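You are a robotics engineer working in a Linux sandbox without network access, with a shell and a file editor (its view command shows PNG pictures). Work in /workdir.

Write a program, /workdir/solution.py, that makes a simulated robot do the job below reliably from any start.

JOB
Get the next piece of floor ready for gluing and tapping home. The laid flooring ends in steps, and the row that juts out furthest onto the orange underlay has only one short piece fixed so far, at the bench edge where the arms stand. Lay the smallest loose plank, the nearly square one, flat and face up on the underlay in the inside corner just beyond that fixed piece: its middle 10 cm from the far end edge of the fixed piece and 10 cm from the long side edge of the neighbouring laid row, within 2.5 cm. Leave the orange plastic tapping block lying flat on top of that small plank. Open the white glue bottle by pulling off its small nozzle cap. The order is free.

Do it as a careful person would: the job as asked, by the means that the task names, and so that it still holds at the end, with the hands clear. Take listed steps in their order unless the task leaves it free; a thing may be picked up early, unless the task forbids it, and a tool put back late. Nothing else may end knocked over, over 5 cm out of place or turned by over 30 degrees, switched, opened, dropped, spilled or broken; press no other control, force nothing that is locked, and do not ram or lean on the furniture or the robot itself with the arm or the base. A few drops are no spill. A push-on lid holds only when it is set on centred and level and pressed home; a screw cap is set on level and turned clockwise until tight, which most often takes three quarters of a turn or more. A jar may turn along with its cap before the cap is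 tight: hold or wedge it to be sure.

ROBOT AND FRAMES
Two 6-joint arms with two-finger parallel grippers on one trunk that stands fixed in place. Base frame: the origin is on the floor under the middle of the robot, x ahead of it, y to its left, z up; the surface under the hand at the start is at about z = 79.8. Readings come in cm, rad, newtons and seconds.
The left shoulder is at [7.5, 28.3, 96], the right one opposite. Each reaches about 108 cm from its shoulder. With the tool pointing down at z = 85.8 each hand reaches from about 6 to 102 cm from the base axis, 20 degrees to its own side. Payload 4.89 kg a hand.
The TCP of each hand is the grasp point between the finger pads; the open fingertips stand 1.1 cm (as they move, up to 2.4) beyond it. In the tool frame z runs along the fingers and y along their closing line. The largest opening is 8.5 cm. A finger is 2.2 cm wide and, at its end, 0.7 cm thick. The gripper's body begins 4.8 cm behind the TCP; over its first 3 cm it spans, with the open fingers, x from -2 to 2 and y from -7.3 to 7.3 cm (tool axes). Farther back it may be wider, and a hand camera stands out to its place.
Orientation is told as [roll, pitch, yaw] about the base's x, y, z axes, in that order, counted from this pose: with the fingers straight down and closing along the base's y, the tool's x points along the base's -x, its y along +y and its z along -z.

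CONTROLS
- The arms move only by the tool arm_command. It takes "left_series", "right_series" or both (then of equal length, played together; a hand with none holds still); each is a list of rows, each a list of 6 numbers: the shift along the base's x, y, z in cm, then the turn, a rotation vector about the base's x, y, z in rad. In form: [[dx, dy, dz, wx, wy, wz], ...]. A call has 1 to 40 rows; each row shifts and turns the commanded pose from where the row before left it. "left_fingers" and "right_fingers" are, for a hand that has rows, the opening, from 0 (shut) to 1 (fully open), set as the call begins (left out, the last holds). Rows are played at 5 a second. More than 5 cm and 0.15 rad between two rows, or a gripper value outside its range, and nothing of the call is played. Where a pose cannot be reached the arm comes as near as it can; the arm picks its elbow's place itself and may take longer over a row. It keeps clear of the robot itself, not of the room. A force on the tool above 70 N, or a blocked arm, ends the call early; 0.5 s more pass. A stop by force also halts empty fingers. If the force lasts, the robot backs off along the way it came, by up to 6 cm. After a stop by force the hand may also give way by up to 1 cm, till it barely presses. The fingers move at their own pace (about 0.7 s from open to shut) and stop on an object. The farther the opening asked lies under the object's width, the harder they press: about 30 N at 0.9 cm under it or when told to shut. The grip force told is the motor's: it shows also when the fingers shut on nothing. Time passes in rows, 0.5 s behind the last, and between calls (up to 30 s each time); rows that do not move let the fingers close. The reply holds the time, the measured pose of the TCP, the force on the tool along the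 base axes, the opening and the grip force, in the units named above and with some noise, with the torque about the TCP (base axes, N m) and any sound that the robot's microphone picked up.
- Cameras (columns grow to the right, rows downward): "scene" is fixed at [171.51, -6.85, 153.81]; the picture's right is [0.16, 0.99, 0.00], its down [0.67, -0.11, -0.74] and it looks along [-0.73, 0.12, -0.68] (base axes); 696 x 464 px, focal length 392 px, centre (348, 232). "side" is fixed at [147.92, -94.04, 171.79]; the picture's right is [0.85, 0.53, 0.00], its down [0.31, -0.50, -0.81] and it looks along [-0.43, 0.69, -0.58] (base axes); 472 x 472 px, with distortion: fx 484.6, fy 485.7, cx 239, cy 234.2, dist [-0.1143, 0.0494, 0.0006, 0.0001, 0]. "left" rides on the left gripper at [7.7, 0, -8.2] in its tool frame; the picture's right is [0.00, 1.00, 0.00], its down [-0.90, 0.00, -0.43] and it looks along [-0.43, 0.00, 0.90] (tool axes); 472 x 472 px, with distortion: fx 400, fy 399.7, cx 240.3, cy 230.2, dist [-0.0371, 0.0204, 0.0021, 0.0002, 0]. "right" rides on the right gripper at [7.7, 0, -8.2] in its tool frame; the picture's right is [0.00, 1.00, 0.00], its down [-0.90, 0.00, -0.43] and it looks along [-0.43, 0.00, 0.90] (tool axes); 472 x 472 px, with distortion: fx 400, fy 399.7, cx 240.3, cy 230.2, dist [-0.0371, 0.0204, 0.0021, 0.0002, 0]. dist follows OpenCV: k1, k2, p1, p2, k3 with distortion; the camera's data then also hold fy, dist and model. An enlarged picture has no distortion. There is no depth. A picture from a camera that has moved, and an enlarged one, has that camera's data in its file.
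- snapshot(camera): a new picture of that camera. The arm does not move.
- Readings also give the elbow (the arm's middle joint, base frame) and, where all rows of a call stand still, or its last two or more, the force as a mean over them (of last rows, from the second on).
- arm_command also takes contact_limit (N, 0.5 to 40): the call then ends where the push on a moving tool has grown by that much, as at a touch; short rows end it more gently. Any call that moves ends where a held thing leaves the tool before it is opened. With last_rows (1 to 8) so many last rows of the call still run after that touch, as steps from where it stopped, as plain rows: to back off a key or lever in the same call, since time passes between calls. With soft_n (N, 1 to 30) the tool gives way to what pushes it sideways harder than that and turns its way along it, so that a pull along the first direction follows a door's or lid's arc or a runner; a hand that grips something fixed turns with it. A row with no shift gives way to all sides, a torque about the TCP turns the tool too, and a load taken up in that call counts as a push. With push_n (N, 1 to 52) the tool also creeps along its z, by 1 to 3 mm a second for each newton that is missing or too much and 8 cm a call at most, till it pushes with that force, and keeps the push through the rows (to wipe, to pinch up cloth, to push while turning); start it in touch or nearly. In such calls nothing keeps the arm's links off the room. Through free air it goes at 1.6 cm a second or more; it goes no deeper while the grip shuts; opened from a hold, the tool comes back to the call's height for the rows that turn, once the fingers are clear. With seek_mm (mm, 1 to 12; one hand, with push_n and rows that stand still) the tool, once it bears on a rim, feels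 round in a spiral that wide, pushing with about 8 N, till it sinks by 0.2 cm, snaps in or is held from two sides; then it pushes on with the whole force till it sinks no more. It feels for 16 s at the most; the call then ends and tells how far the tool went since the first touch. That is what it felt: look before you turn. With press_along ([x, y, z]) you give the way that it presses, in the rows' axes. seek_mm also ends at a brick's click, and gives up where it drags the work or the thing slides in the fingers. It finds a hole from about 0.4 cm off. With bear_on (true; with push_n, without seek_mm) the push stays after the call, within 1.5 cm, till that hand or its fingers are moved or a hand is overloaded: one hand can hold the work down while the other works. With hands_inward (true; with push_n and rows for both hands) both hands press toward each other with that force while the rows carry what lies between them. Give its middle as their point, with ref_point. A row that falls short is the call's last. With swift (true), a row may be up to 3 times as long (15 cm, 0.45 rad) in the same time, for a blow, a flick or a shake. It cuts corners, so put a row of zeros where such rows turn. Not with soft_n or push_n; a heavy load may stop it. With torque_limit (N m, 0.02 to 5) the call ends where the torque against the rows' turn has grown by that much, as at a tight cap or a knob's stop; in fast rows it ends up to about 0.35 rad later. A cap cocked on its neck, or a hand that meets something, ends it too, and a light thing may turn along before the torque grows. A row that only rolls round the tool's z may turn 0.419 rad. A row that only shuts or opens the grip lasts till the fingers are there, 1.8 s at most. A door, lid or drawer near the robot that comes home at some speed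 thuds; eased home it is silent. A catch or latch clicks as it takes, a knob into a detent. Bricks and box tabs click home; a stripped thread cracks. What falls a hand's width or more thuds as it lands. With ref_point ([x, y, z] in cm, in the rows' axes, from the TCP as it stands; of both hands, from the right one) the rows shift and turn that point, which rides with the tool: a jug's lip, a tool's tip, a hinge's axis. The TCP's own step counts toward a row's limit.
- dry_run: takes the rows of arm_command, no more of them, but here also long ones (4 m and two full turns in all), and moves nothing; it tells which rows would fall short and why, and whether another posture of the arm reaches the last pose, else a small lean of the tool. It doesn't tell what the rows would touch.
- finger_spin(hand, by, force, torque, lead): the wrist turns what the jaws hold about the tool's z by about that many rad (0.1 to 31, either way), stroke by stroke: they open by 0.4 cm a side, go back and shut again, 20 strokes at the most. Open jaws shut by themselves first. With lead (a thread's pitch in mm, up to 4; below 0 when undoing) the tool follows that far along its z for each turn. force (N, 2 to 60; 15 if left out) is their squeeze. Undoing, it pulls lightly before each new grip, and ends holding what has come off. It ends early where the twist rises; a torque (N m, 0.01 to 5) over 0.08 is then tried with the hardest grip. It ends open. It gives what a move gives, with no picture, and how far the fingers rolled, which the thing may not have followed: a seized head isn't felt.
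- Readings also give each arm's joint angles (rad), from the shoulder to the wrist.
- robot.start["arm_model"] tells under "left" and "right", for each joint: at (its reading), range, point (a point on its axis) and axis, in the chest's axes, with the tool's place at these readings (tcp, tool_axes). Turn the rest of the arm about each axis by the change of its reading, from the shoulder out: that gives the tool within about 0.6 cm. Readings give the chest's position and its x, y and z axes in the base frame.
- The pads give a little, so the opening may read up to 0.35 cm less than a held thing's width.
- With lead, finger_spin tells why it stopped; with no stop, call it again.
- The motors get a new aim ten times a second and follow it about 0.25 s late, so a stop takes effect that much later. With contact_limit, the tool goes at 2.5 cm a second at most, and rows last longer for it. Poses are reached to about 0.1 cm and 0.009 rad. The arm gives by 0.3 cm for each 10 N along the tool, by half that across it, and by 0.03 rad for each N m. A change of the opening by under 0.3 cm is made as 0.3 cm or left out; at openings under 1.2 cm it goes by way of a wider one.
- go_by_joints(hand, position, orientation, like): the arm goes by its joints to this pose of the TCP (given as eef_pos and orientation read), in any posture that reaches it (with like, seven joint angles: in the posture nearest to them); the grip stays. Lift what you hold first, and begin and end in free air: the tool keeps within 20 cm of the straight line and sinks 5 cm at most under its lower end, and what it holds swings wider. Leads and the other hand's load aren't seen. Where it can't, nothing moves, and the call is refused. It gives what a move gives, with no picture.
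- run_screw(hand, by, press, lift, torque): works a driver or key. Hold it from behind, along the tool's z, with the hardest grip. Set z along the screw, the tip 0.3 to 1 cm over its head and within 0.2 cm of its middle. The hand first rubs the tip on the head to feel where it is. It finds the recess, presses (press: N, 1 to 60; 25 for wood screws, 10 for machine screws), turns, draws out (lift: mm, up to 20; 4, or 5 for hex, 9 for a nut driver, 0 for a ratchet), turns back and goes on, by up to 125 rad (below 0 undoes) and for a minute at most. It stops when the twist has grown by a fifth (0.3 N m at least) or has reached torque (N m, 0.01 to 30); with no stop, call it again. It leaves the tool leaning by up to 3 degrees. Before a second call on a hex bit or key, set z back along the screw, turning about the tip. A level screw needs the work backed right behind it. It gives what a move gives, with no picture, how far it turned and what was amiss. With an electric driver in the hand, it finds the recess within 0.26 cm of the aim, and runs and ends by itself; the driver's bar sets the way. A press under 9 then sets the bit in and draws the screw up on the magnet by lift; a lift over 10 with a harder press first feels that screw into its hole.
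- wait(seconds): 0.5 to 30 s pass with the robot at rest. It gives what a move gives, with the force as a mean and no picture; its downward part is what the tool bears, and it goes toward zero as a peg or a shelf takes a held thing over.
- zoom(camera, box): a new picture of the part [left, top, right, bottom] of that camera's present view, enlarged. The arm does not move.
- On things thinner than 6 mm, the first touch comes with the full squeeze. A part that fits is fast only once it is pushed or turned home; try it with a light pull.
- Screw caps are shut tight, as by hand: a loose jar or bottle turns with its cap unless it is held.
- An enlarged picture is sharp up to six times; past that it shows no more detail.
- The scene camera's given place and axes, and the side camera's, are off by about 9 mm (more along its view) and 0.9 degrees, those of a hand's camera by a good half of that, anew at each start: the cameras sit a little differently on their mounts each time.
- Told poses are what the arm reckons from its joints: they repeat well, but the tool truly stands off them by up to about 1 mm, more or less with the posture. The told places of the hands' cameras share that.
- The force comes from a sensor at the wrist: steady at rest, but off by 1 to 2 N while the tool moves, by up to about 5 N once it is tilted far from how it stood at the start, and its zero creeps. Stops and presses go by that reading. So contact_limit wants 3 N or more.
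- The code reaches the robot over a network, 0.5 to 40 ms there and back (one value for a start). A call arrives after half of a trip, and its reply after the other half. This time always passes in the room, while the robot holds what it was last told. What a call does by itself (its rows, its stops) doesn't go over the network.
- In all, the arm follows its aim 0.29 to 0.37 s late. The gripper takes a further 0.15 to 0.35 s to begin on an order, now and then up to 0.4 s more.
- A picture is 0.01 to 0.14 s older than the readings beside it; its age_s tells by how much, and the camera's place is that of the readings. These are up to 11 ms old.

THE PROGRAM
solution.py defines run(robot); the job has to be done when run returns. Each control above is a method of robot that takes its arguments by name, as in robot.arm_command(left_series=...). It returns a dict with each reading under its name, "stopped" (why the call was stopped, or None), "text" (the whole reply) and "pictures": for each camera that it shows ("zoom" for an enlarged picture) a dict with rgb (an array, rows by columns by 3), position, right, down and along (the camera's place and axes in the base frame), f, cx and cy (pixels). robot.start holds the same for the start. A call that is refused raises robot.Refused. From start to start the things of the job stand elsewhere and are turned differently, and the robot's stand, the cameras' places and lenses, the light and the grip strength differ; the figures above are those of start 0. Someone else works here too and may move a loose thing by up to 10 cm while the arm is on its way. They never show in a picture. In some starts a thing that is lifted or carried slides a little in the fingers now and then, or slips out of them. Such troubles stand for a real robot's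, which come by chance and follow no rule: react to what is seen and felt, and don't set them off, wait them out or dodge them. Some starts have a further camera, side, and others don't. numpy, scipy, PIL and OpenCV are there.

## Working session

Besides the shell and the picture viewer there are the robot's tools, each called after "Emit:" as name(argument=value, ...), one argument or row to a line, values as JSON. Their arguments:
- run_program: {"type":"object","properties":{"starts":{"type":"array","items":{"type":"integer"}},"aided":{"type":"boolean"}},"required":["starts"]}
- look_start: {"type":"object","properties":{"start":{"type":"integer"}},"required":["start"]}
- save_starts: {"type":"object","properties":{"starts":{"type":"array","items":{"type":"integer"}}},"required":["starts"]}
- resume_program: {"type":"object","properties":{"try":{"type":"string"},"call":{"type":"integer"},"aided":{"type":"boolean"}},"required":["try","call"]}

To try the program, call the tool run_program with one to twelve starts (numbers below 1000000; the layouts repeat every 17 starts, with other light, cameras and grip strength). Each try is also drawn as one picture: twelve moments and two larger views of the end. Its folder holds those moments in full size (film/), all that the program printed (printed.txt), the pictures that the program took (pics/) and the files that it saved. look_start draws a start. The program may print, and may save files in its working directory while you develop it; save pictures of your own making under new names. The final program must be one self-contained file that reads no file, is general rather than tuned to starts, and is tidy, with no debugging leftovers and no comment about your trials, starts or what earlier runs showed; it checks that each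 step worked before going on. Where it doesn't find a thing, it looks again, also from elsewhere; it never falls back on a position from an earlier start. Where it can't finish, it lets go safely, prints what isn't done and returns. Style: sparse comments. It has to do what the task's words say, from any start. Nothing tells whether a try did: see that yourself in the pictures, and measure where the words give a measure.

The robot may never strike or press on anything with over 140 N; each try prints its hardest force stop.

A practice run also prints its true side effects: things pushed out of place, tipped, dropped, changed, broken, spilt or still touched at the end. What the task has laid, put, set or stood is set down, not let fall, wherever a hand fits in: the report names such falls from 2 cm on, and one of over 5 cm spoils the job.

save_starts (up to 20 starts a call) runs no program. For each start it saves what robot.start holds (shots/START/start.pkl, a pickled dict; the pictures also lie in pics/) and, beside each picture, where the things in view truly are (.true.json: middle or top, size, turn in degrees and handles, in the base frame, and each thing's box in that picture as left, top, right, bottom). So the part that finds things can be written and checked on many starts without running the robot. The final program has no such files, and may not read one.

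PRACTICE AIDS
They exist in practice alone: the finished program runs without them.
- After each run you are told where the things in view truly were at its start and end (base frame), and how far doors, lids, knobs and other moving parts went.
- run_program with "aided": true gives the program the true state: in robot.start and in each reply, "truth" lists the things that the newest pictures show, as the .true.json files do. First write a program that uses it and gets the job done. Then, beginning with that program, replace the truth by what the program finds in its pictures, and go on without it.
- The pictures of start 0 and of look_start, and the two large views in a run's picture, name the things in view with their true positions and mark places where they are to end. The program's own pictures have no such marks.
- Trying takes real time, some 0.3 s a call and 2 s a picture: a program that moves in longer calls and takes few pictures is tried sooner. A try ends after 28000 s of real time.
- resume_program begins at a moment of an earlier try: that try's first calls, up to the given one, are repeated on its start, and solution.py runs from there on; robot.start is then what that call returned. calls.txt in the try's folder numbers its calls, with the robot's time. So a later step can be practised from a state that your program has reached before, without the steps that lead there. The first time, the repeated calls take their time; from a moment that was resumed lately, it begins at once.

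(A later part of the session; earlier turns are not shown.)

Emit:
run_program(
  starts=[9,10,2,13,14,15,16,18],
  aided=true,
)

```text
start 9: the program ran to its end; ended at 229 s after 117 calls; force stops 0; side effects: none; picture: runs/013_start9/film.png
truly, at the start (base frame, cm): short plank middle [35.3, 21.2, 79.0], turned 180.0 degrees; next row top [94.8, 4.0, 78.3], turned -90.0 degrees; tapping block middle [34.5, -38.3, 81.3], turned 166.0 degrees; floor glue bottle middle [75.0, 22.8, 81.3], turned -73.0 degrees; full plank middle [70.5, 44.2, 82.0], turned -82.0 degrees; full plank middle [70.1, 43.3, 80.5], turned -83.0 degrees; full plank middle [69.7, 42.4, 79.0], turned -84.0 degrees; nozzle cap middle [85.7, 26.1, 81.3], turned -73.0 degrees
truly, at the end (base frame, cm): short plank middle [58.9, 4.6, 79.0], turned 179.0 degrees; next row top [94.8, 4.0, 78.3], turned -90.0 degrees; tapping block middle [58.6, 4.5, 81.3], turned 89.0 degrees; floor glue bottle middle [75.0, 22.9, 81.3], turned -73.0 degrees; full plank middle [70.5, 44.2, 82.0], turned -82.0 degrees; full plank middle [70.1, 43.3, 80.5], turned -83.0 degrees; full plank middle [69.7, 42.4, 79.0], turned -84.0 degrees
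Done.

start 10: the program ran to its end; ended at 222 s after 117 calls; force stops 0; side effects: none; picture: runs/013_start10/film.png
truly, at the start (base frame, cm): short plank middle [35.3, 16.2, 79.0], turned 180.0 degrees; next row top [94.8, -1.0, 78.3], turned -90.0 degrees; tapping block middle [49.6, -21.5, 81.3], turned 111.0 degrees; floor glue bottle middle [75.0, 17.8, 81.3], turned -73.0 degrees; full plank middle [70.5, 39.2, 82.0], turned -82.0 degrees; full plank middle [70.1, 38.3, 80.5], turned -83.0 degrees; full plank middle [69.7, 37.4, 79.0], turned -84.0 degrees; nozzle cap middle [85.7, 21.1, 81.3], turned -73.0 degrees
truly, at the end (base frame, cm): short plank middle [58.9, -0.5, 79.0], turned 179.0 degrees; next row top [94.8, -1.0, 78.3], turned -90.0 degrees; tapping block middle [58.5, -0.5, 81.3], turned 89.0 degrees; floor glue bottle middle [75.1, 17.8, 81.3], turned -73.0 degrees; full plank middle [70.5, 39.2, 82.0], turned -82.0 degrees; full plank middle [70.1, 38.3, 80.5], turned -83.0 degrees; full plank middle [69.7, 37.4, 79.0], turned -84.0 degrees
Done.

start 2: the program ran to its end; ended at 254 s after 136 calls; force stops 0; side effects: none; picture: runs/013_start2/film.png
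truly, at the start (base frame, cm): short plank middle [30.3, 21.2, 79.0], turned 180.0 degrees; next row top [89.8, 4.0, 78.3], turned -90.0 degrees; tapping block middle [35.1, -0.1, 81.3], turned -178.0 degrees; floor glue bottle middle [70.0, 22.8, 81.3], turned -73.0 degrees; full plank middle [65.5, 44.2, 82.0], turned -82.0 degrees; full plank middle [65.1, 43.3, 80.5], turned -83.0 degrees; full plank middle [64.7, 42.4, 79.0], turned -84.0 degrees; nozzle cap middle [80.7, 26.1, 81.3], turned -73.0 degrees
truly, at the end (base frame, cm): short plank middle [53.9, 4.6, 79.0], turned 179.0 degrees; next row top [89.8, 4.0, 78.3], turned -90.0 degrees; tapping block middle [53.6, 4.8, 81.3], turned -91.0 degrees; floor glue bottle middle [70.1, 22.8, 81.3], turned -73.0 degrees; full plank middle [65.5, 44.2, 82.0], turned -82.0 degrees; full plank middle [65.1, 43.3, 80.5], turned -83.0 degrees; full plank middle [64.7, 42.4, 79.0], turned -84.0 degrees
Trying to lay the small plank in the corner: a move was cut short: stopped in row 18 (right hand): the held thing left the tool; the commanded pose is now the measured one.
Done.

start 13: the program ran to its end; ended at 224 s after 116 calls; force stops 0; side effects: none; picture: runs/013_start13/film.png
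truly, at the start (base frame, cm): short plank middle [30.3, 16.2, 79.0], turned 180.0 degrees; next row top [89.8, -1.0, 78.3], turned -90.0 degrees; tapping block middle [31.2, -15.3, 81.3], turned 35.0 degrees; floor glue bottle middle [70.0, 17.8, 81.3], turned -73.0 degrees; full plank middle [65.5, 39.2, 82.0], turned -82.0 degrees; full plank middle [65.1, 38.3, 80.5], turned -83.0 degrees; full plank middle [64.7, 37.4, 79.0], turned -84.0 degrees; nozzle cap middle [80.7, 21.1, 81.3], turned -73.0 degrees
truly, at the end (base frame, cm): short plank middle [54.0, -0.1, 79.0], turned 179.0 degrees; next row top [89.8, -1.0, 78.3], turned -90.0 degrees; tapping block middle [53.7, 0.0, 81.3], turned 89.0 degrees; floor glue bottle middle [70.1, 17.7, 81.3], turned -73.0 degrees; full plank middle [65.5, 39.2, 82.0], turned -82.0 degrees; full plank middle [65.1, 38.3, 80.5], turned -83.0 degrees; full plank middle [64.7, 37.4, 79.0], turned -84.0 degrees
Done.

start 14: the program ran to its end; ended at 259 s after 133 calls; force stops 0; side effects: none; picture: runs/013_start14/film.png
truly, at the start (base frame, cm): short plank middle [30.3, 11.2, 79.0], turned 180.0 degrees; next row top [89.8, -6.0, 78.3], turned -90.0 degrees; tapping block middle [27.5, -21.0, 81.3], turned 134.0 degrees; floor glue bottle middle [70.0, 12.8, 81.3], turned -73.0 degrees; full plank middle [65.5, 34.2, 82.0], turned -82.0 degrees; full plank middle [65.1, 33.3, 80.5], turned -83.0 degrees; full plank middle [64.7, 32.4, 79.0], turned -84.0 degrees; nozzle cap middle [80.7, 16.1, 81.3], turned -73.0 degrees
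truly, at the end (base frame, cm): short plank middle [53.9, -5.4, 79.0], turned 179.0 degrees; next row top [89.8, -6.0, 78.3], turned -90.0 degrees; tapping block middle [53.6, -5.4, 81.3], turned 90.0 degrees; floor glue bottle middle [70.1, 12.8, 81.3], turned -73.0 degrees; full plank middle [65.5, 34.2, 82.0], turned -82.0 degrees; full plank middle [65.1, 33.3, 80.5], turned -83.0 degrees; full plank middle [64.7, 32.4, 79.0], turned -84.0 degrees
Trying to leave the block on the plank: a move was cut short: stopped in row 12 (right hand): the held thing left the tool; the commanded pose is now the measured one.
Done.

start 15: the program ran to its end; ended at 336 s after 171 calls; force stops 0; side effects: none; picture: runs/013_start15/film.png
truly, at the start (base frame, cm): short plank middle [30.3, 11.2, 79.0], turned 180.0 degrees; next row top [89.8, -6.0, 78.3], turned -90.0 degrees; tapping block middle [28.3, -10.7, 81.3], turned 125.0 degrees; floor glue bottle middle [70.0, 12.8, 81.3], turned -73.0 degrees; full plank middle [65.5, 34.2, 82.0], turned -82.0 degrees; full plank middle [65.1, 33.3, 80.5], turned -83.0 degrees; full plank middle [64.7, 32.4, 79.0], turned -84.0 degrees; nozzle cap middle [80.7, 16.1, 81.3], turned -73.0 degrees
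truly, at the end (base frame, cm): short plank middle [53.9, -5.4, 79.0], turned 179.0 degrees; next row top [89.8, -6.0, 78.3], turned -90.0 degrees; tapping block middle [53.5, -5.3, 81.3], turned 90.0 degrees; floor glue bottle middle [70.0, 12.9, 81.3], turned -73.0 degrees; full plank middle [65.5, 34.2, 82.0], turned -82.0 degrees; full plank middle [65.1, 33.3, 80.5], turned -83.0 degrees; full plank middle [64.7, 32.4, 79.0], turned -84.0 degrees
Trying to leave the block on the plank: a move was cut short: stopped in row 14 (right hand): the held thing left the tool; the commanded pose is now the measured one.
Trying to leave the block on the plank: the tapping block is not held.
Trying to leave the block on the plank: a move was cut short: stopped in row 7 (right hand): the held thing left the tool; the commanded pose is now the measured one.
Done.

start 16: the program ran to its end; ended at 227 s after 118 calls; force stops 0; side effects: none; picture: runs/013_start16/film.png
truly, at the start (base frame, cm): short plank middle [35.3, 11.2, 79.0], turned 180.0 degrees; next row top [94.8, -6.0, 78.3], turned -90.0 degrees; tapping block middle [46.5, -41.3, 81.3], turned 172.0 degrees; floor glue bottle middle [75.0, 12.8, 81.3], turned -73.0 degrees; full plank middle [70.5, 34.2, 82.0], turned -82.0 degrees; full plank middle [70.1, 33.3, 80.5], turned -83.0 degrees; full plank middle [69.7, 32.4, 79.0], turned -84.0 degrees; nozzle cap middle [85.7, 16.1, 81.3], turned -73.0 degrees
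truly, at the end (base frame, cm): short plank middle [59.0, -5.2, 79.0], turned 179.0 degrees; next row top [94.8, -6.0, 78.3], turned -90.0 degrees; tapping block middle [58.7, -5.5, 81.3], turned 89.0 degrees; floor glue bottle middle [75.1, 12.7, 81.3], turned -73.0 degrees; full plank middle [70.5, 34.2, 82.0], turned -82.0 degrees; full plank middle [70.1, 33.3, 80.5], turned -83.0 degrees; full plank middle [69.7, 32.4, 79.0], turned -84.0 degrees
Done.

start 18: the program ran to its end; ended at 220 s after 117 calls; force stops 0; side effects: none; picture: runs/013_start18/film.png
truly, at the start (base frame, cm): short plank middle [35.3, 16.2, 79.0], turned 180.0 degrees; next row top [94.8, -1.0, 78.3], turned -90.0 degrees; tapping block middle [45.6, -15.6, 81.3], turned -119.0 degrees; floor glue bottle middle [75.0, 17.8, 81.3], turned -73.0 degrees; full plank middle [70.5, 39.2, 82.0], turned -82.0 degrees; full plank middle [70.1, 38.3, 80.5], turned -83.0 degrees; full plank middle [69.7, 37.4, 79.0], turned -84.0 degrees; nozzle cap middle [85.7, 21.1, 81.3], turned -73.0 degrees
truly, at the end (base frame, cm): short plank middle [58.9, -0.4, 79.0], turned 179.0 degrees; next row top [94.8, -1.0, 78.3], turned -90.0 degrees; tapping block middle [58.8, -0.2, 81.3], turned -91.0 degrees; floor glue bottle middle [75.0, 17.8, 81.3], turned -73.0 degrees; full plank middle [70.5, 39.2, 82.0], turned -82.0 degrees; full plank middle [70.1, 38.3, 80.5], turned -83.0 degrees; full plank middle [69.7, 37.4, 79.0], turned -84.0 degrees
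Done.
```

```bash
cd /workdir; f() { grep -E "TRUTH tapping|left the tool|STOP.*held|right_fingers': 0.0|best tapping|TROUBLE|thud" runs/$1/log.txt | sed -E 's/ +/ /g; s/\[ /[/g' | cut -c1-150; }; for s in 2 14 15; do echo == $s; f 013_start$s; done; echo; for d in runs/013_start*; do echo -n "${d#*start}: "; grep "hands_inward" $d/log.txt | grep -oE "Tz[-0-9.]+" | tr '\n' ' '; grep "neck fit" $d/log.txt | awk '{print $NF}' | tr '\n' ' ';  grep -m1 "right_fingers': 0.62" $d/log.txt | sed 's/.* o//' | tr '\n' ' '; grep -B1 "> locate .* small" $d/log.txt | grep "> best" | awk '{print $NF}' | tr '\n' ' '; echo; done
```

```text
== 2
 TRUTH tapping block [35.1 -0.1 81.3 -178. 0. ]
 > best tapping block [90.83 10.84 -0.34] 0.84
 > best tapping block [34.97 0.12 -1.54] 1.0
 > best tapping block [34.88 0.38 -1.54] 1.0
 > best tapping block [34.94 0.09 -1.54] 1.0
25 t 44.4 {'right_fingers': 0.0} R [34.93 0.1 82.03] [0. 0. -1.54] F[-0.3 0.1 -0.1] Tz0.02 o5.99/29.7 
 TRUTH tapping block [35. -0.1 82.5 -178. 0. ]
27 t 50.2 R [36.32 -16.31 85.24] [0. -0. -0.46] F[-0.5 0.4 -0.3] Tz0.01 o4.75/1.4 STOP stopped in row 18 (right hand): the held thing left the tool; t
 TRUTH tapping block [36.2 -13.2 81.3 -129. 0. ]
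 > move_block TROUBLE a move was cut short: stopped in row 18 (right hand): the held thing left the tool; the commanded pose is now the measured one
 > move_block_aside TROUBLE a move was cut short: stopped in row 18 (right hand): the held thing left the tool; the commanded pose is now the measured
 > clear_route TROUBLE a move was cut short: stopped in row 18 (right hand): the held thing left the tool; the commanded pose is now the measured one
 > lay_plank TROUBLE a move was cut short: stopped in row 18 (right hand): the held thing left the tool; the commanded pose is now the measured one
 > best tapping block [36.12 -12.99 -0.67] 1.0
 > best tapping block [36.12 -12.97 -0.67] 1.0
83 t 149.1 {'right_fingers': 0.0} R [36.16 -12.96 82.05] [0. 0. -0.67] F[-0.6 0.4 -0.1] Tz0.01 o5.99/29.9 
 TRUTH tapping block [36.3 -13.1 84.6 -129. 0. ]
 TRUTH tapping block [53.5 4.7 84.6 -91. 0. ]
 TRUTH tapping block [53.6 4.8 81.3 -91. 0. ]
 > best tapping block [53.47 4.98 -0.01] 1.0
 > best tapping block [53.5 4.98 -0.01] 1.0
== 14
 TRUTH tapping block [27.5 -21. 81.3 134. 0. ]
 > best tapping block [27.61 -20.85 0.78] 1.0
 > best tapping block [27.5 -20.96 0.77] 1.0
62 t 114.4 {'right_fingers': 0.0} R [27.49 -20.97 82.09] [0. -0.01 0.77] F[-0.2 0.2 0.4] Tz0.03 o6.01/35.1 
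 TRUTH tapping block [27.4 -21. 84.5 134. 0. ]
64 t 119.1 R [36.75 -15.4 85.26] [-0. 0. 0.49] F[-1.1 -1. 0.4] Tz0.01 o1.84/1.9 STOP stopped in row 12 (right hand): the held thing left the tool; the
 TRUTH tapping block [34.3 -16.7 81.3 126. 0. ]
 > move_block TROUBLE a move was cut short: stopped in row 12 (right hand): the held thing left the tool; the commanded pose is now the measured one
 > put_block_on_plank TROUBLE a move was cut short: stopped in row 12 (right hand): the held thing left the tool; the commanded pose is now the measur
 > best tapping block [34.37 -16.63 0.64] 1.0
80 t 151.2 {'right_fingers': 0.0} R [34.39 -16.68 82.1 ] [0. 0. 0.64] F[-0.3 -1.6 0. ] Tz0.0 o6.01/34.4 
 TRUTH tapping block [34.3 -16.7 84.5 126. 0. ]
 TRUTH tapping block [53.7 -5.4 83.9 90. 0. ]
 TRUTH tapping block [53.6 -5.4 81.3 90. 0. ]
 > best tapping block [53.64 -5.32 -0. ] 1.0
 > best tapping block [53.99 -5.32 -0. ] 0.93
== 15
 TRUTH tapping block [28.3 -10.7 81.3 125. 0. ]
 > best tapping block [28.55 -10.1 0.62] 0.79
 > best tapping block [28.39 -10.8 0.61] 1.0
 > best tapping block [28.31 -10.74 0.61] 1.0
62 t 116.8 {'right_fingers': 0.0} R [28.34 -10.74 82.13] [0. -0.01 0.61] F[-1.1 0. -0.6] Tz-0.01 o6.0/21.3 
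 TRUTH tapping block [28.3 -10.8 84.5 125. 0. ]
64 t 122.2 R [41.26 -7.95 85.31] [0. 0. 0.29] F[-0.6 -1.1 -0.4] Tz0.0 o0.0/16.2 STOP stopped in row 14 (right hand): the held thing left the tool; the
 TRUTH tapping block [37.7 -9.1 81.3 113. 0. ]
 > move_block TROUBLE a move was cut short: stopped in row 14 (right hand): the held thing left the tool; the commanded pose is now the measured one
 > put_block_on_plank TROUBLE a move was cut short: stopped in row 14 (right hand): the held thing left the tool; the commanded pose is now the measur
 > best tapping block [37.67 -9.15 0.41] 0.96
 > best tapping block [37.66 -9.15 0.41] 0.96
83 t 157.5 {'right_fingers': 0.0} R [37.67 -9.16 82.12] [0. -0. 0.41] F[-0.5 -1.1 -0.6] Tz-0.02 o6.0/20.2 
84 t 159.5 R [37.69 -9.16 85.29] [0. 0. 0.41] F[-0.5 -0.3 -0.8] Tz-0.01 o4.92/1.2 STOP stopped in row 6 (right hand): the held thing left the tool; th
 > move_block TROUBLE the tapping block is not held
 > put_block_on_plank TROUBLE the tapping block is not held
 > best tapping block [37.82 -9.08 0.41] 0.97
100 t 192.2 {'right_fingers': 0.0} R [37.8 -9.08 82.12] [0. -0.01 0.4 ] F[-0.5 0.1 -0.4] Tz-0.01 o6.0/21.3 
 TRUTH tapping block [37.8 -9.1 84.5 113. 0. ]
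102 t 196.1 R [43.66 -7.71 85.32] [-0. 0. 0.25] F[-1.2 -1. 0.1] Tz-0.01 o0.28/1.7 STOP stopped in row 7 (right hand): the held thing left the tool; th
 TRUTH tapping block [40.9 -8. 81.3 106. 0. ]
 > move_block TROUBLE a move was cut short: stopped in row 7 (right hand): the held thing left the tool; the commanded pose is now the measured one
 > put_block_on_plank TROUBLE a move was cut short: stopped in row 7 (right hand): the held thing left the tool; the commanded pose is now the measure
 > best tapping block [40.89 -8.03 0.28] 1.0
118 t 229.1 {'right_fingers': 0.0} R [40.93 -8.01 82.11] [0. 0. 0.27] F[-1. -0.9 0.5] Tz-0.03 o6.0/20.9 
 TRUTH tapping block [40.8 -8. 83.3 106. 0. ]
 TRUTH tapping block [53.5 -5.3 83.3 90. 0. ]
 TRUTH tapping block [53.5 -5.3 81.3 90. 0. ]
 > best tapping block [53.51 -5.27 -0. ] 0.99
 > best tapping block [53.48 -5.29 0. ] 0.99

10: Tz0.16 Tz0.05 1.0 1.0 6.01/29.6  0.84 0.94 0.95 0.92 0.93 
13: Tz0.07 Tz0.0 1.0 1.0 6.0/18.2  0.87 0.92 0.95 0.94 0.94 
14: Tz0.07 Tz0.0 1.0 1.0 6.01/20.5  0.91 0.94 0.94 0.95 0.9 0.9 
15: Tz0.04 Tz-0.05 1.0 1.0 6.0/21.3  0.91 0.93 0.94 0.95 0.94 0.85 0.94 0.85 
16: Tz0.0 Tz0.02 1.0 1.0 6.0/18.9  0.86 0.93 0.95 0.87 0.94 
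18: Tz-0.02 Tz-0.03 1.0 1.0 6.0/25.1  0.87 0.94 0.95 0.87 0.94 
2: Tz0.03 Tz-0.09 1.0 1.0 5.99/20.8  0.86 0.9 0.94 0.96 0.87 0.94 
9: Tz-0.01 Tz-0.1 1.0 1.0 6.0/20.5  0.89 0.93 0.96 0.89 0.93 
```

View /workdir/runs/013_start15/film.png

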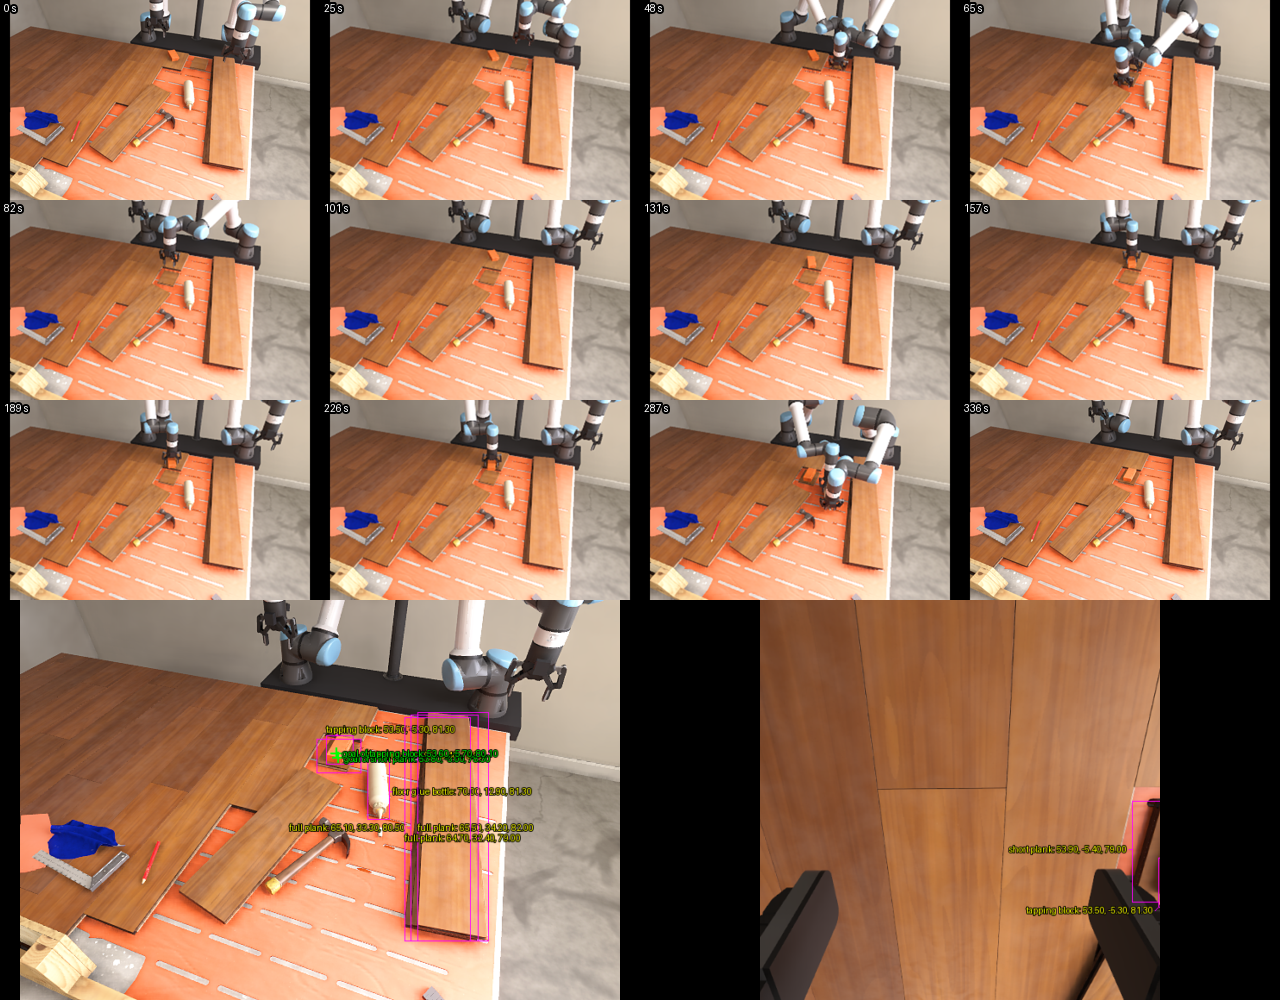

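```bash
cd /workdir; ls; ls w; cat w/build.sh; wc -l w/p1_vision.py w/p2_motion.py w/p3_job.py w/dev.py; cat w/p1_vision.py
```

```text
pics
runs
shots
solution.py
start0
w
base.py
bcol.py
build.sh
collect.py
dev.py
ev.py
fing.py
l.txt
lay.py
lg.sh
mounts.pkl
o.txt
ov.py
ov0.png
ov1.png
ov2.png
p1_vision.py
p2_motion.py
p3_job.py
ref.py
riv.py
riv2.py
stepcol.py
t.png
t2.png
t_drag.py
t_reach.py
tile.py
tr.sh
vis.py
#!/bin/bash
cd /workdir
if [ "$1" = final ]; then cat w/p1_vision.py w/p2_motion.py w/p3_job.py > solution.py; else cat w/p1_vision.py w/p2_motion.py w/p3_job.py w/dev.py $1 > solution.py; fi
python3 -c "import ast;ast.parse(open('solution.py').read())" && wc -l solution.py
  335 w/p1_vision.py
  253 w/p2_motion.py
  274 w/p3_job.py
   63 w/dev.py
  925 total
"""Lays the small plank in the corner, leaves the tapping block on it and uncaps the glue bottle.

Lengths are in cm and angles in rad. A place on the bench is (x, y, heading).
"""
from collections import Counter, namedtuple

import cv2
import numpy as np
from scipy.optimize import least_squares
from scipy.spatial.transform import Rotation

FLOORING_Z = 79.8
PLANK_SIZE = (15.5, 11.6, 1.5)
BLOCK_SIZE = (12.0, 6.0, 3.0)
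UNDERLAY_Z = FLOORING_Z - PLANK_SIZE[2]
ROW_WIDTH, TONGUE = 15.0, 0.4
BOTTLE_RADIUS = 3.05
BOTTLE_Z = UNDERLAY_Z + BOTTLE_RADIUS
# Pieces of the bottle's profile, (along the axis, radius) at either end: body, shoulder, collar, cap.
BOTTLE_PROFILE = [((-11.3, 3.05), (4.8, 3.05)), ((5.5, 2.8), (6.5, 1.85)), ((7.0, 1.95), (8.5, 1.95))]
CAP_PROFILE = [((10.3, 0.7), (12.2, 0.59))]
BOTTLE_LENGTH, CAP_MIDDLE = 25.0, 11.2
FINGER_HALF_WIDTH, FINGER_THICKNESS, FINGER_TIP = 1.08, 0.68, 1.1

UP = np.array([0.0, 0.0, 1.0])
TOOL_DOWN = np.diag([-1.0, 1.0, -1.0])


# ---------------------------------------------------------------- geometry

def turn(axes, angles):
    return Rotation.from_euler(axes, angles).as_matrix()


def heading(angle):
    return np.array([np.cos(angle), np.sin(angle), 0.0])


def wrap(angle, period=2 * np.pi):
    return (angle + period / 2) % period - period / 2


def placed(points, place, z=0.0):
    """Points (along, across) of a thing that lies at place, in the base frame."""
    points = np.asarray(points, float)
    return (np.array([place[0], place[1], z]) + points[..., :1] * heading(place[2])
            + points[..., 1:2] * heading(place[2] + np.pi / 2))


def relative(points, place):
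    return ((np.asarray(points)[..., :2] - place[:2]) @ turn('z', place[2])[:2, :2])


def rectangle(length, width):
    return np.array([(-1, -1), (1, -1), (1, 1), (-1, 1)]) * (length / 2, width / 2)


def sides(corners):
    return np.stack([corners, np.roll(corners, -1, axis=0)], axis=1)


def subdivide(segments, spacing):
    """Cuts segments into short pieces; also tells which segment each piece is from."""
    pieces, owners = [], []
    for index, (a, b) in enumerate(np.asarray(segments, float)):
        points = np.linspace(a, b, max(2, int(np.linalg.norm(b - a) / spacing)) + 1)
        pieces.append(np.stack([points[:-1], points[1:]], axis=1))
        owners += [index] * (len(points) - 1)
    return np.concatenate(pieces), np.array(owners)


# ---------------------------------------------------------------- pictures

class View:
    """A picture with its camera's geometry; mount (shift, roll) corrects the camera's told place."""

    def __init__(self, picture, mount=np.zeros(4)):
        self.picture = picture
        self.told_axes = np.array([picture['right'], picture['down'], picture['along']], float).T
        rgb = cv2.GaussianBlur(picture['rgb'].astype(np.float32) / 255, (0, 0), 0.8)
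        self.lab = cv2.cvtColor(rgb, cv2.COLOR_RGB2Lab)
        self.red = np.log(rgb[..., 0] + 0.05)
        self.clear = np.ones(rgb.shape[:2], np.float32)
        self.remount(mount)

    def remount(self, mount):
        self.eye = np.asarray(self.picture['position'], float) + self.told_axes @ mount[:3]
        self.axes = self.told_axes @ turn('z', mount[3])

    def project(self, points):
        p = self.picture
        local = (np.asarray(points, float) - self.eye) @ self.axes
        depth = np.maximum(local[..., 2], 1e-3)
        x, y = np.clip(local[..., 0] / depth, -2, 2), np.clip(local[..., 1] / depth, -2, 2)
        k1, k2, p1, p2, k3 = p.get('dist', np.zeros(5))
        r2 = x * x + y * y
        gain = 1 + r2 * (k1 + r2 * (k2 + r2 * k3))
        u = x * gain + 2 * p1 * x * y + p2 * (r2 + 2 * x * x)
        v = y * gain + 2 * p2 * x * y + p1 * (r2 + 2 * y * y)
        return np.stack([p['cx'] + p['f'] * u, p['cy'] + p.get('fy', p['f']) * v], axis=-1) - 0.5

    def hide(self, points):
        hull = cv2.convexHull(self.project(points).astype(np.int32))
        cv2.fillConvexPoly(self.clear, hull, 0.0)

    def sample(self, image, pixels):
        """The image's values at a grid of pixels, and where they show the room."""
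        pixels = pixels.astype(np.float32)
        values = cv2.remap(image, pixels, None, cv2.INTER_LINEAR, borderMode=cv2.BORDER_REPLICATE)
        return values, cv2.remap(self.clear, pixels, None, cv2.INTER_LINEAR) > 0.99

    def colour(self, points, share=1.0):
        """Median Lab colour of the reddest share of the points in sight; None if none is."""
        values, seen = self.sample(self.lab, self.project(points).reshape(1, -1, 2))
        values = values[seen]
        if not len(values):
            return None
        return np.median(values[values[:, 1] >= np.quantile(values[:, 1], 1 - share)], axis=0)


def find_edges(view, pieces, owners, reach, image=None):
    """The edge across each piece of an outline, within reach pixels: its pixel, normal and clearness.

    Any change of colour counts; with an image given, only a rise of that image.
    """
    ends = view.project(pieces)
    middles, tangents = ends.mean(axis=1), ends[:, 1] - ends[:, 0]
    normals = np.stack([tangents[:, 1], -tangents[:, 0]], axis=1)
    normals /= np.linalg.norm(normals, axis=1, keepdims=True) + 1e-9
    steps = np.arange(-reach - 1.5, reach + 1.75, 0.5)
    profile, seen = view.sample(view.lab if image is None else image,
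                                middles[:, None] + steps[None, :, None] * normals[:, None])
    change = profile[:, 6:] - profile[:, :-6]
    strength = np.linalg.norm(change, axis=2) / 5 if image is None else np.maximum(change, 0) / 0.15
    strength = strength * (seen[:, 6:] & seen[:, :-6])
    share = strength / (strength.max(axis=1, keepdims=True) + 1e-6)
    index = np.arange(len(pieces))
    neighbours = (owners[:, None] == owners) & (abs(index[:, None] - index) <= 3)
    steps = steps[3:-3]
    best = ((neighbours @ share) * (1 - 0.4 * (steps / reach) ** 2)).argmax(axis=1)
    return middles + steps[best, None] * normals, normals, strength[index, best]


def support(view, pieces, owners, image=None):
    """The share of an outline's pieces in sight that lie on an edge."""
    targets, _, strength = find_edges(view, pieces, owners, 5, image)
    middles = view.project(pieces).mean(axis=1)
    seen = view.sample(view.red, middles[None])[1][0]
    on_edge = (np.linalg.norm(targets - middles, axis=1) < 2.6) & (strength > 0.8)
    return on_edge[seen].mean() if seen.mean() > 0.25 else 0.0


def fit_outline(view, outline, owners, guess, spread, reaches, image=None):
    """Adjusts guess till outline(guess) lies on edges; also gives its support there."""
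    guess = values = np.asarray(guess, float)
    for reach in reaches:
        targets, normals, strength = find_edges(view, outline(values), owners, reach, image)
        weights = np.minimum(strength, 1)

        def misses(trial):
            pieces = outline(trial)
            return ((view.project(pieces).mean(axis=1) - targets) * normals).sum(axis=1)

        values = least_squares(lambda trial: np.r_[weights * misses(trial), (trial - guess) / spread],
                               values, loss='cauchy', f_scale=max(1.0, reach / 4), x_scale=spread).x
    return values, support(view, outline(values), owners, image)


def finger_outline(opening):
    """The fingertips' edges as their own camera sees them, in the tool frame."""
    x, inner, tip = FINGER_HALF_WIDTH, opening / 2, FINGER_TIP
    outer = inner + FINGER_THICKNESS
    one = np.array([[(x, outer, tip - 1.3), (x, outer, tip - 0.4)],
                    [(x - 0.13, outer - 0.15, tip - 0.13), (x - 0.13, inner + 0.15, tip - 0.13)],
                    [(x - 0.5, inner, tip), (0.5 - x, inner, tip)],
                    [(-x, inner, tip - 0.6), (-x, inner, tip - 2.6)]])
    return subdivide(np.concatenate([one[:, ::-1], one * (1, -1, 1)]), 0.08)


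def calibrate_mount(pictures, tcp, tool, opening):
    """Finds how a hand camera sits on its mount from where it sees the open fingers.

    The pose is that of the last picture; the others only fill in dark parts of the background.
    """
    view = View(pictures[-1])
    brightest = np.max([View(picture).red for picture in pictures], axis=0)
    pieces, owners = finger_outline(opening)
    pieces = tcp + pieces @ tool.T

    def outline(mount):
        view.remount(mount)
        return pieces

    def contrast(mount):
        return np.minimum(find_edges(view, outline(mount), owners, 1, brightest)[2], 3).mean()

    shifts = np.arange(-1.8, 1.81, 0.15)
    starts = [np.array([x, y, z, 0]) for x in shifts for y in shifts for z in np.arange(-1.8, 1.81, 0.6)]
    fits = [fit_outline(view, outline, owners, start, np.array([3, 3, 3, 0.03]), (10, 5, 3), brightest)
            for start in sorted(starts, key=contrast)[-5:]]
    return max(fits, key=lambda fit: fit[1])


# ---------------------------------------------------------------- finding things

# edges: its outline, which may lie at any of the heights; patches: pairs of areas on it and beside it,
# whose colours looks_right compares; sure: the score from which a close look is believed.
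Shape = namedtuple('Shape', 'name edges heights headings patches looks_right sure')
Sighting = namedtuple('Sighting', 'place score')


def hue(lab):
    return np.degrees(np.arctan2(lab[2], lab[1]))


def chroma(lab):
    return np.hypot(lab[1], lab[2])


def profile_edges(profile):
    profile = np.array(profile)
    return np.concatenate([profile, profile * (1, -1)])


def grid(length, width):
    return np.stack(np.meshgrid(np.linspace(-length / 2, length / 2, 9), np.linspace(-width / 2, width / 2, 7)), -1)


def is_wood_on_underlay(inside, outside):
    return chroma(inside) > 12 and hue(inside) > hue(outside) + 2.5 and inside[1] < outside[1] - 3


def is_orange(inside, outside):
    return chroma(inside) > 18 and 35 < hue(inside) < 75 and inside[0] > 40


def is_white(inside, outside):
    return inside[0] > 45 and chroma(inside) < 28 and inside[1] < outside[1] - 4


def ring(length, width):
    return subdivide(sides(rectangle(length, width)), 1)[0]


HALF_TURN = np.radians(np.arange(-90, 90, 4))
PLANK = Shape('small plank', sides(rectangle(*PLANK_SIZE[:2])), (FLOORING_Z, FLOORING_Z + 1.2), HALF_TURN,
              [(ring(14, 10), ring(19.5, 15.5))], is_wood_on_underlay, 0.76)
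BLOCK = Shape('tapping block', sides(rectangle(*BLOCK_SIZE[:2])),
              (FLOORING_Z + BLOCK_SIZE[2], UNDERLAY_Z + BLOCK_SIZE[2]), HALF_TURN,
              [(grid(10, 4), ring(16, 10))], is_orange, 0.8)
BOTTLE = Shape('glue bottle', profile_edges(BOTTLE_PROFILE), (BOTTLE_Z,), np.r_[HALF_TURN, HALF_TURN + np.pi],
               [(grid(14, 3) - (3, 0), ring(28, 10))], is_white, 0.82)
# The step in the flooring, from its inside corner: the fixed piece's side, its far end, the neighbouring row.
STEP = Shape('inside corner',
             np.array([[(-12, ROW_WIDTH), (0, ROW_WIDTH)], [(0, ROW_WIDTH), (0, 0)], [(0, 0), (14, 0)]]) + (0, TONGUE),
             (FLOORING_Z,), np.radians(np.arange(-40, 41, 4)),
             [(grid(14, 12) + (-8, 8), grid(10, 2) + (-6, 17.5)), (grid(14, 12) + (-8, 8), grid(3, 12) + (2.5, 8)),
              (grid(14, 6) + (8, -4), grid(12, 2) + (8, 2.5))], is_wood_on_underlay, 0.8)


def matches(view, shape, place, z):
    """Checks the colours; glare pales the underlay, so only the redder half of the surroundings counts."""
    pairs = [(view.colour(placed(inside, place, z)), view.colour(placed(outside, place, z), 0.5))
             for inside, outside in shape.patches]
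    verdicts = [shape.looks_right(*pair) for pair in pairs if pair[0] is not None and pair[1] is not None]
    return bool(verdicts) and all(verdicts)


def search(view, shape, z, centre, radius, cell=0.25):
    """The places within radius of centre whose outline best lies on edges, best first."""
    pieces, owners = subdivide(shape.edges, 0.8)
    margin = int(np.linalg.norm(shape.edges, axis=2).max() / cell) + 2
    half = int(radius / cell)
    offsets = np.arange(-half - margin, half + margin + 1) * cell
    x, y = np.meshgrid(centre[0] + offsets, centre[1] + offsets, indexing='ij')
    lab, seen = view.sample(view.lab, view.project(np.stack([x, y, np.full_like(x, z)], axis=-1)))
    seen = cv2.erode(seen.astype(np.float32), np.ones((3, 3)))
    gx, gy = np.gradient(cv2.GaussianBlur(lab, (0, 0), 0.8), cell, axis=(0, 1))
    xx, xy, yy = (gx * gx).sum(axis=2), (gx * gy).sum(axis=2), (gy * gy).sum(axis=2)
    size = 2 * half + 1
    best, best_heading = np.zeros((size, size), np.float32), np.zeros((size, size))
    edge_maps = {}

    def edges_along(angle):
        degrees = int(round(np.degrees(angle) / 2) * 2) % 180
        if degrees not in edge_maps:
            c, s = np.float32(np.cos(np.radians(degrees))), np.float32(np.sin(np.radians(degrees)))
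            across = np.sqrt(abs(xx * s * s - 2 * xy * c * s + yy * c * c))
            along = np.sqrt(abs(xx * c * c + 2 * xy * c * s + yy * s * s))
            edge_maps[degrees] = cv2.dilate(np.clip((across - 2 * along - 2) / 10, 0, 1) * seen, np.ones((2, 2)))
        return edge_maps[degrees]

    for angle in shape.headings:
        cells = np.round(placed(pieces.mean(axis=1), (0, 0, angle))[:, :2] / cell).astype(int) + margin
        score = np.zeros_like(best)
        for index, (a, b) in enumerate(shape.edges):
            edges = edges_along(angle + np.arctan2(b[1] - a[1], b[0] - a[0]))
            hits = sum(edges[i:i + size, j:j + size] for i, j in cells[owners == index])
            score += np.log(0.1 + 0.9 * hits / np.float32((owners == index).sum()))
        score = np.exp(score / len(shape.edges))
        best_heading[score > best] = angle
        best = np.maximum(best, score)

    peaks = np.argwhere((best == cv2.dilate(best, np.ones((9, 9)))) & (best > 0.3))
    found = []
    for i, j in sorted(peaks, key=lambda peak: -best[tuple(peak)])[:40]:
        place = np.array([x[i + margin, 0], y[0, j + margin], best_heading[i, j]])
        if matches(view, shape, place, z):
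            found.append(Sighting(place, float(best[i, j])))
    return found


def bottle_outline(view, place, profile):
    """The silhouette of the lying bottle, which depends on where it is seen from."""
    pieces, owners = subdivide(profile_edges(profile), 0.15)
    along, radius = pieces[..., :1], pieces[..., 1:]
    slope = np.diff(abs(radius), axis=1) / np.diff(along, axis=1)
    axis, middle = heading(place[2]), np.array([place[0], place[1], BOTTLE_Z])
    eye_along = (view.eye - middle) @ axis
    towards = view.eye - middle - eye_along * axis
    distance = np.linalg.norm(towards)
    cosine = np.clip((abs(radius) + slope * (eye_along - along)) / distance, -1, 1)
    across = radius * np.sqrt(1 - cosine ** 2) * np.cross(towards, axis) + abs(radius) * cosine * towards
    return middle + along * axis + across / distance, owners


def refine(view, shape, place, z, reaches=(7, 4, 3)):
    pieces, owners = subdivide(shape.edges, 0.4)
    if shape is BOTTLE:
        owners = bottle_outline(view, place, BOTTLE_PROFILE)[1]

    def outline(trial):
        return bottle_outline(view, trial, BOTTLE_PROFILE)[0] if shape is BOTTLE else placed(pieces, trial, z)

    return Sighting(*fit_outline(view, outline, owners, place, np.array([0.5, 0.5, 0.05]), reaches))
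```

```bash
cd /workdir; cat w/p2_motion.py
```

```text
# ---------------------------------------------------------------- moving

HANDS = ('left', 'right')
OTHER = {'left': 'right', 'right': 'left'}
PARKED = {'left': np.array([45, 48, 108, 0, 0, 0.0]), 'right': np.array([35, -35, 108, 0, 0, 0.0])}
HOVER_Z = 92.0
FULL_OPENING = 8.5
FAST, BRISK, SLOW, GENTLE = 3.5, 2.0, 1.0, 0.3  # cm a row
TOUCH = 5.0  # N


class Trouble(Exception):
    """Something did not go as it should."""


def tool_axes(pose):
    return turn('xyz', pose[3:]) @ TOOL_DOWN


def fingertip(opening):
    """How far the fingertips stand beyond the TCP."""
    return np.interp(opening, (1.6, 4.0, 5.9, 7.3, FULL_OPENING), (2.42, 2.25, 1.92, 1.55, FINGER_TIP))


def pose_at(place, along, z, roll=0.0, pitch=0.0):
    """A pose on a thing's axis, with the fingers closing across it."""
    return np.r_[placed((along, 0), place, z), roll, pitch, place[2]]


def at_height(pose, z):
    return np.r_[pose[:2], z, pose[3:]]


def rows_between(start, end, count):
    poses = np.linspace(start, end, count + 1)
    turns = Rotation.from_euler('xyz', poses[:, 3:])
    return np.c_[np.diff(poses[:, :3], axis=0), (turns[1:] * turns[:-1].inv()).as_rotvec()]


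def steady_rows(shift, step, yaw=0.0):
    count = int(max(np.linalg.norm(shift) / step, abs(yaw) / 0.03)) + 1
    return np.tile(np.r_[shift, 0, 0, yaw] / count, (count, 1))


def still(count):
    return np.zeros((count, 6))


class Arms:
    """Moves the hands. A pose is the TCP's (x, y, z, roll, pitch, yaw)."""

    def __init__(self, robot):
        self.robot, self.reading = robot, robot.start

    def pose(self, hand):
        return np.r_[self.reading[f'{hand}_eef_pos'], self.reading[f'{hand}_orientation']]

    def opening(self, hand):
        return self.reading[f'{hand}_opening']

    def grips(self, hand):
        return self.opening(hand) > 0.5 and self.reading[f'{hand}_finger_force'] > 8

    def span(self):
        return (self.pose('left') - self.pose('right'))[:3]

    def squeeze(self):
        """The force with which the hands press toward each other."""
        outward = self.span() / np.linalg.norm(self.span())
        return min(outward @ self.reading['left_ft_force'], -outward @ self.reading['right_ft_force'])

    def play(self, rows, **options):
        """Plays each hand's rows; tells why they were stopped, if they were."""
        for first in range(0, max(map(len, rows.values())), 40):
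            series = {f'{hand}_series': rows[hand][first:first + 40].tolist() for hand in rows}
            try:
                self.reading = self.robot.arm_command(**series, **options)
            except self.robot.Refused as refusal:
                raise Trouble(f'a move was refused: {refusal}') from refusal
            if self.reading['stopped']:
                break
        return self.reading['stopped']

    def go(self, poses, step=FAST):
        """Takes the hands through free air to their poses, and lets them come to rest."""
        changes = np.array([pose - self.pose(hand) for hand, pose in poses.items()])
        count = int(max(np.linalg.norm(changes[:, :3], axis=1).max() / step,
                        abs(changes[:, 3:]).sum(axis=1).max() / 0.12)) + 1
        stopped = self.play({hand: np.r_[rows_between(self.pose(hand), pose, count), still(2)]
                             for hand, pose in poses.items()})
        if stopped:
            raise Trouble(f'a move was cut short: {stopped}')
        if any(np.linalg.norm((pose - self.pose(hand))[:3]) > 0.6 for hand, pose in poses.items()):
            raise Trouble('a pose is out of reach')

    def shift(self, hands, shift, step=SLOW, **options):
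        return self.play({hand: steady_rows(shift, step) for hand in hands}, **options)

    def spread(self, distance, **options):
        """Moves each hand away from the other."""
        level = self.span() * (1, 1, 0)
        rows = steady_rows(distance * level / np.linalg.norm(level), GENTLE)
        return self.play({'left': rows, 'right': -rows}, **options)

    def lower(self, hands, depth=None):
        """Lowers the hands by depth, or else to the underlay at most; tells whether they touched something."""
        if depth is None:
            depth = min(self.pose(hand)[2] - fingertip(self.opening(hand)) for hand in hands) - UNDERLAY_Z + 0.6
        return bool(self.shift(hands, -depth * UP, GENTLE, contact_limit=TOUCH))

    def rise(self, hand):
        height = HOVER_Z - self.pose(hand)[2]
        if height > 1:
            self.shift([hand], height * UP, BRISK)

    def set_opening(self, hand, opening):
        if abs(opening - self.opening(hand)) > 0.2:
            self.play({hand: still(4)}, **{f'{hand}_fingers': min(opening / FULL_OPENING, 1.0)})

    def park(self, hand):
        self.rise(hand)
        if np.linalg.norm(self.pose(hand) - PARKED[hand]) > 1:
            self.go({hand: PARKED[hand]})

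    def reaches(self, hand, *poses):
        """Whether the hand can go through these poses, one after the other."""
        path = [self.pose(hand), *poses]
        rows = np.concatenate([rows_between(a, b, 4) for a, b in zip(path, path[1:])])
        return 'fall short' not in self.robot.dry_run(**{f'{hand}_series': rows.tolist()})['text']

    def let_go(self):
        """Sets down whatever is held, and leaves both hands open above the bench."""
        if self.squeeze() > 8:
            self.lower(HANDS)
            self.spread(0.6)
        for hand in HANDS:
            if self.grips(hand):
                self.lower([hand])
            self.set_opening(hand, min(self.opening(hand) + 2.6, FULL_OPENING))
        for hand in HANDS:
            self.rise(hand)
            self.set_opening(hand, FULL_OPENING)


# ---------------------------------------------------------------- looking

CAMERA_PLACE, CAMERA_AXIS = np.array([7.7, 0, -8.2]), np.array([-0.43, 0, 0.90])
# Points of the bench that the hands look at together; between them they cover the reach.
SURVEY = [{'left': (42, 24), 'right': (40, -45)}, {'left': (76, 18), 'right': (40, -15)},
          {'left': (50, 0), 'right': (60, -40)}]
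# Distance, pitch and yaw of the looks at one thing, in the order they are tried.
CLOSE_LOOKS = [(28, 0.3, 0.0), (38, 0.3, 0.0), (32, 0.05, 0.5), (32, 0.4, -0.5)]


def looking_pose(point, distance, pitch, yaw):
    pose = np.array([point[0], point[1], FLOORING_Z, 0, pitch, yaw])
    pose[:3] -= tool_axes(pose) @ (CAMERA_PLACE + distance * CAMERA_AXIS)
    return pose


def distance_between(a, b):
    return np.linalg.norm(a[:2] - b[:2])


class Eyes:
    """Finds things with the hand cameras, and keeps where each was last seen."""

    def __init__(self, arms):
        self.arms = arms
        self.mounts, self.places = {}, {}

    def snapshot(self, hand):
        picture = self.arms.robot.snapshot(camera=hand)['pictures'][hand]
        return picture, self.arms.pose(hand), self.arms.opening(hand)

    def view(self, hand, shot=None):
        picture, pose, opening = shot or self.snapshot(hand)
        view = View(picture, self.mounts[hand])
        inner, tip = opening / 2 - 0.15, fingertip(opening) + 0.2
        finger = np.array([(x, inner + y, z) for x in (-1.3, 1.3)
                           for y, z in ((0, tip), (1.2, tip), (2.4, tip - 1.8), (3.9, -4.8), (0, -4.8))])
        for side in (1, -1):
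            view.hide(pose[:3] + finger * (1, side, 1) @ tool_axes(pose).T)
        return view

    def calibrate(self, hand, shots):
        _, pose, opening = shots[-1]
        mount, quality = calibrate_mount([shot[0] for shot in shots], pose[:3], tool_axes(pose), opening)
        self.mounts[hand] = mount if quality > 0.8 else np.zeros(4)

    def survey(self, shapes, pitch=0.25):
        """Looks the bench over from high up."""
        shots = {hand: [] for hand in HANDS}
        for points in SURVEY:
            self.arms.go({hand: looking_pose(points[hand], 50, pitch, 0) for hand in HANDS})
            for hand in HANDS:
                shots[hand].append(self.snapshot(hand))
        for hand in HANDS:
            if hand not in self.mounts:
                self.calibrate(hand, shots[hand])
        views = [(self.view(hand, shot), points[hand]) for hand in HANDS for shot, points in zip(shots[hand], SURVEY)]
        for shape in shapes:
            best = max((self.best(view, shape, point, 32) for view, point in views), key=lambda found: found.score)
            if best.score > shape.sure - 0.15:
                self.places[shape.name] = best.place

    def best(self, view, shape, centre, radius):
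        best = Sighting(None, 0.0)
        for z in shape.heights:
            found = next((s for s in search(view, shape, z, centre, radius) if self.possible(shape, s.place)), None)
            if found:
                fit = refine(view, shape, found.place, z)
                best = max(best, Sighting(fit.place, (2 * found.score + fit.score) / 3), key=lambda s: s.score)
        return best

    def possible(self, shape, place):
        """Keeps the small plank from being taken for the fixed piece."""
        if shape is not STEP or PLANK.name not in self.places:
            return True
        return distance_between(placed((-8, 8), place), self.places[PLANK.name]) > 8

    def look_closely(self, hand, shape):
        for look in CLOSE_LOOKS:
            for _ in range(3):
                guess = self.places[shape.name]
                pose = looking_pose(placed(shape.edges.mean(axis=(0, 1)), guess), *look)
                if not self.arms.reaches(hand, pose):
                    break
                self.arms.go({hand: pose})
                sighting = self.best(self.view(hand), shape, guess, 14)
                if sighting.score < shape.sure:
                    break
                self.places[shape.name] = sighting.place
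                if distance_between(sighting.place, guess) < 3:
                    return sighting.place
        return None

    def locate(self, hand, shape):
        """Where the thing lies now, by a close look with this hand."""
        for pitch in (None, 0.25, 0.0):
            if pitch is not None:
                self.survey([shape], pitch)
            self.arms.park(OTHER[hand])
            self.arms.rise(hand)
            place = self.look_closely(hand, shape) if shape.name in self.places else None
            if place is not None:
                return place
        raise Trouble(f'the {shape.name} is not to be found')

    def last_seen(self, hand, shape):
        return self.places[shape.name] if shape.name in self.places else self.locate(hand, shape)
```

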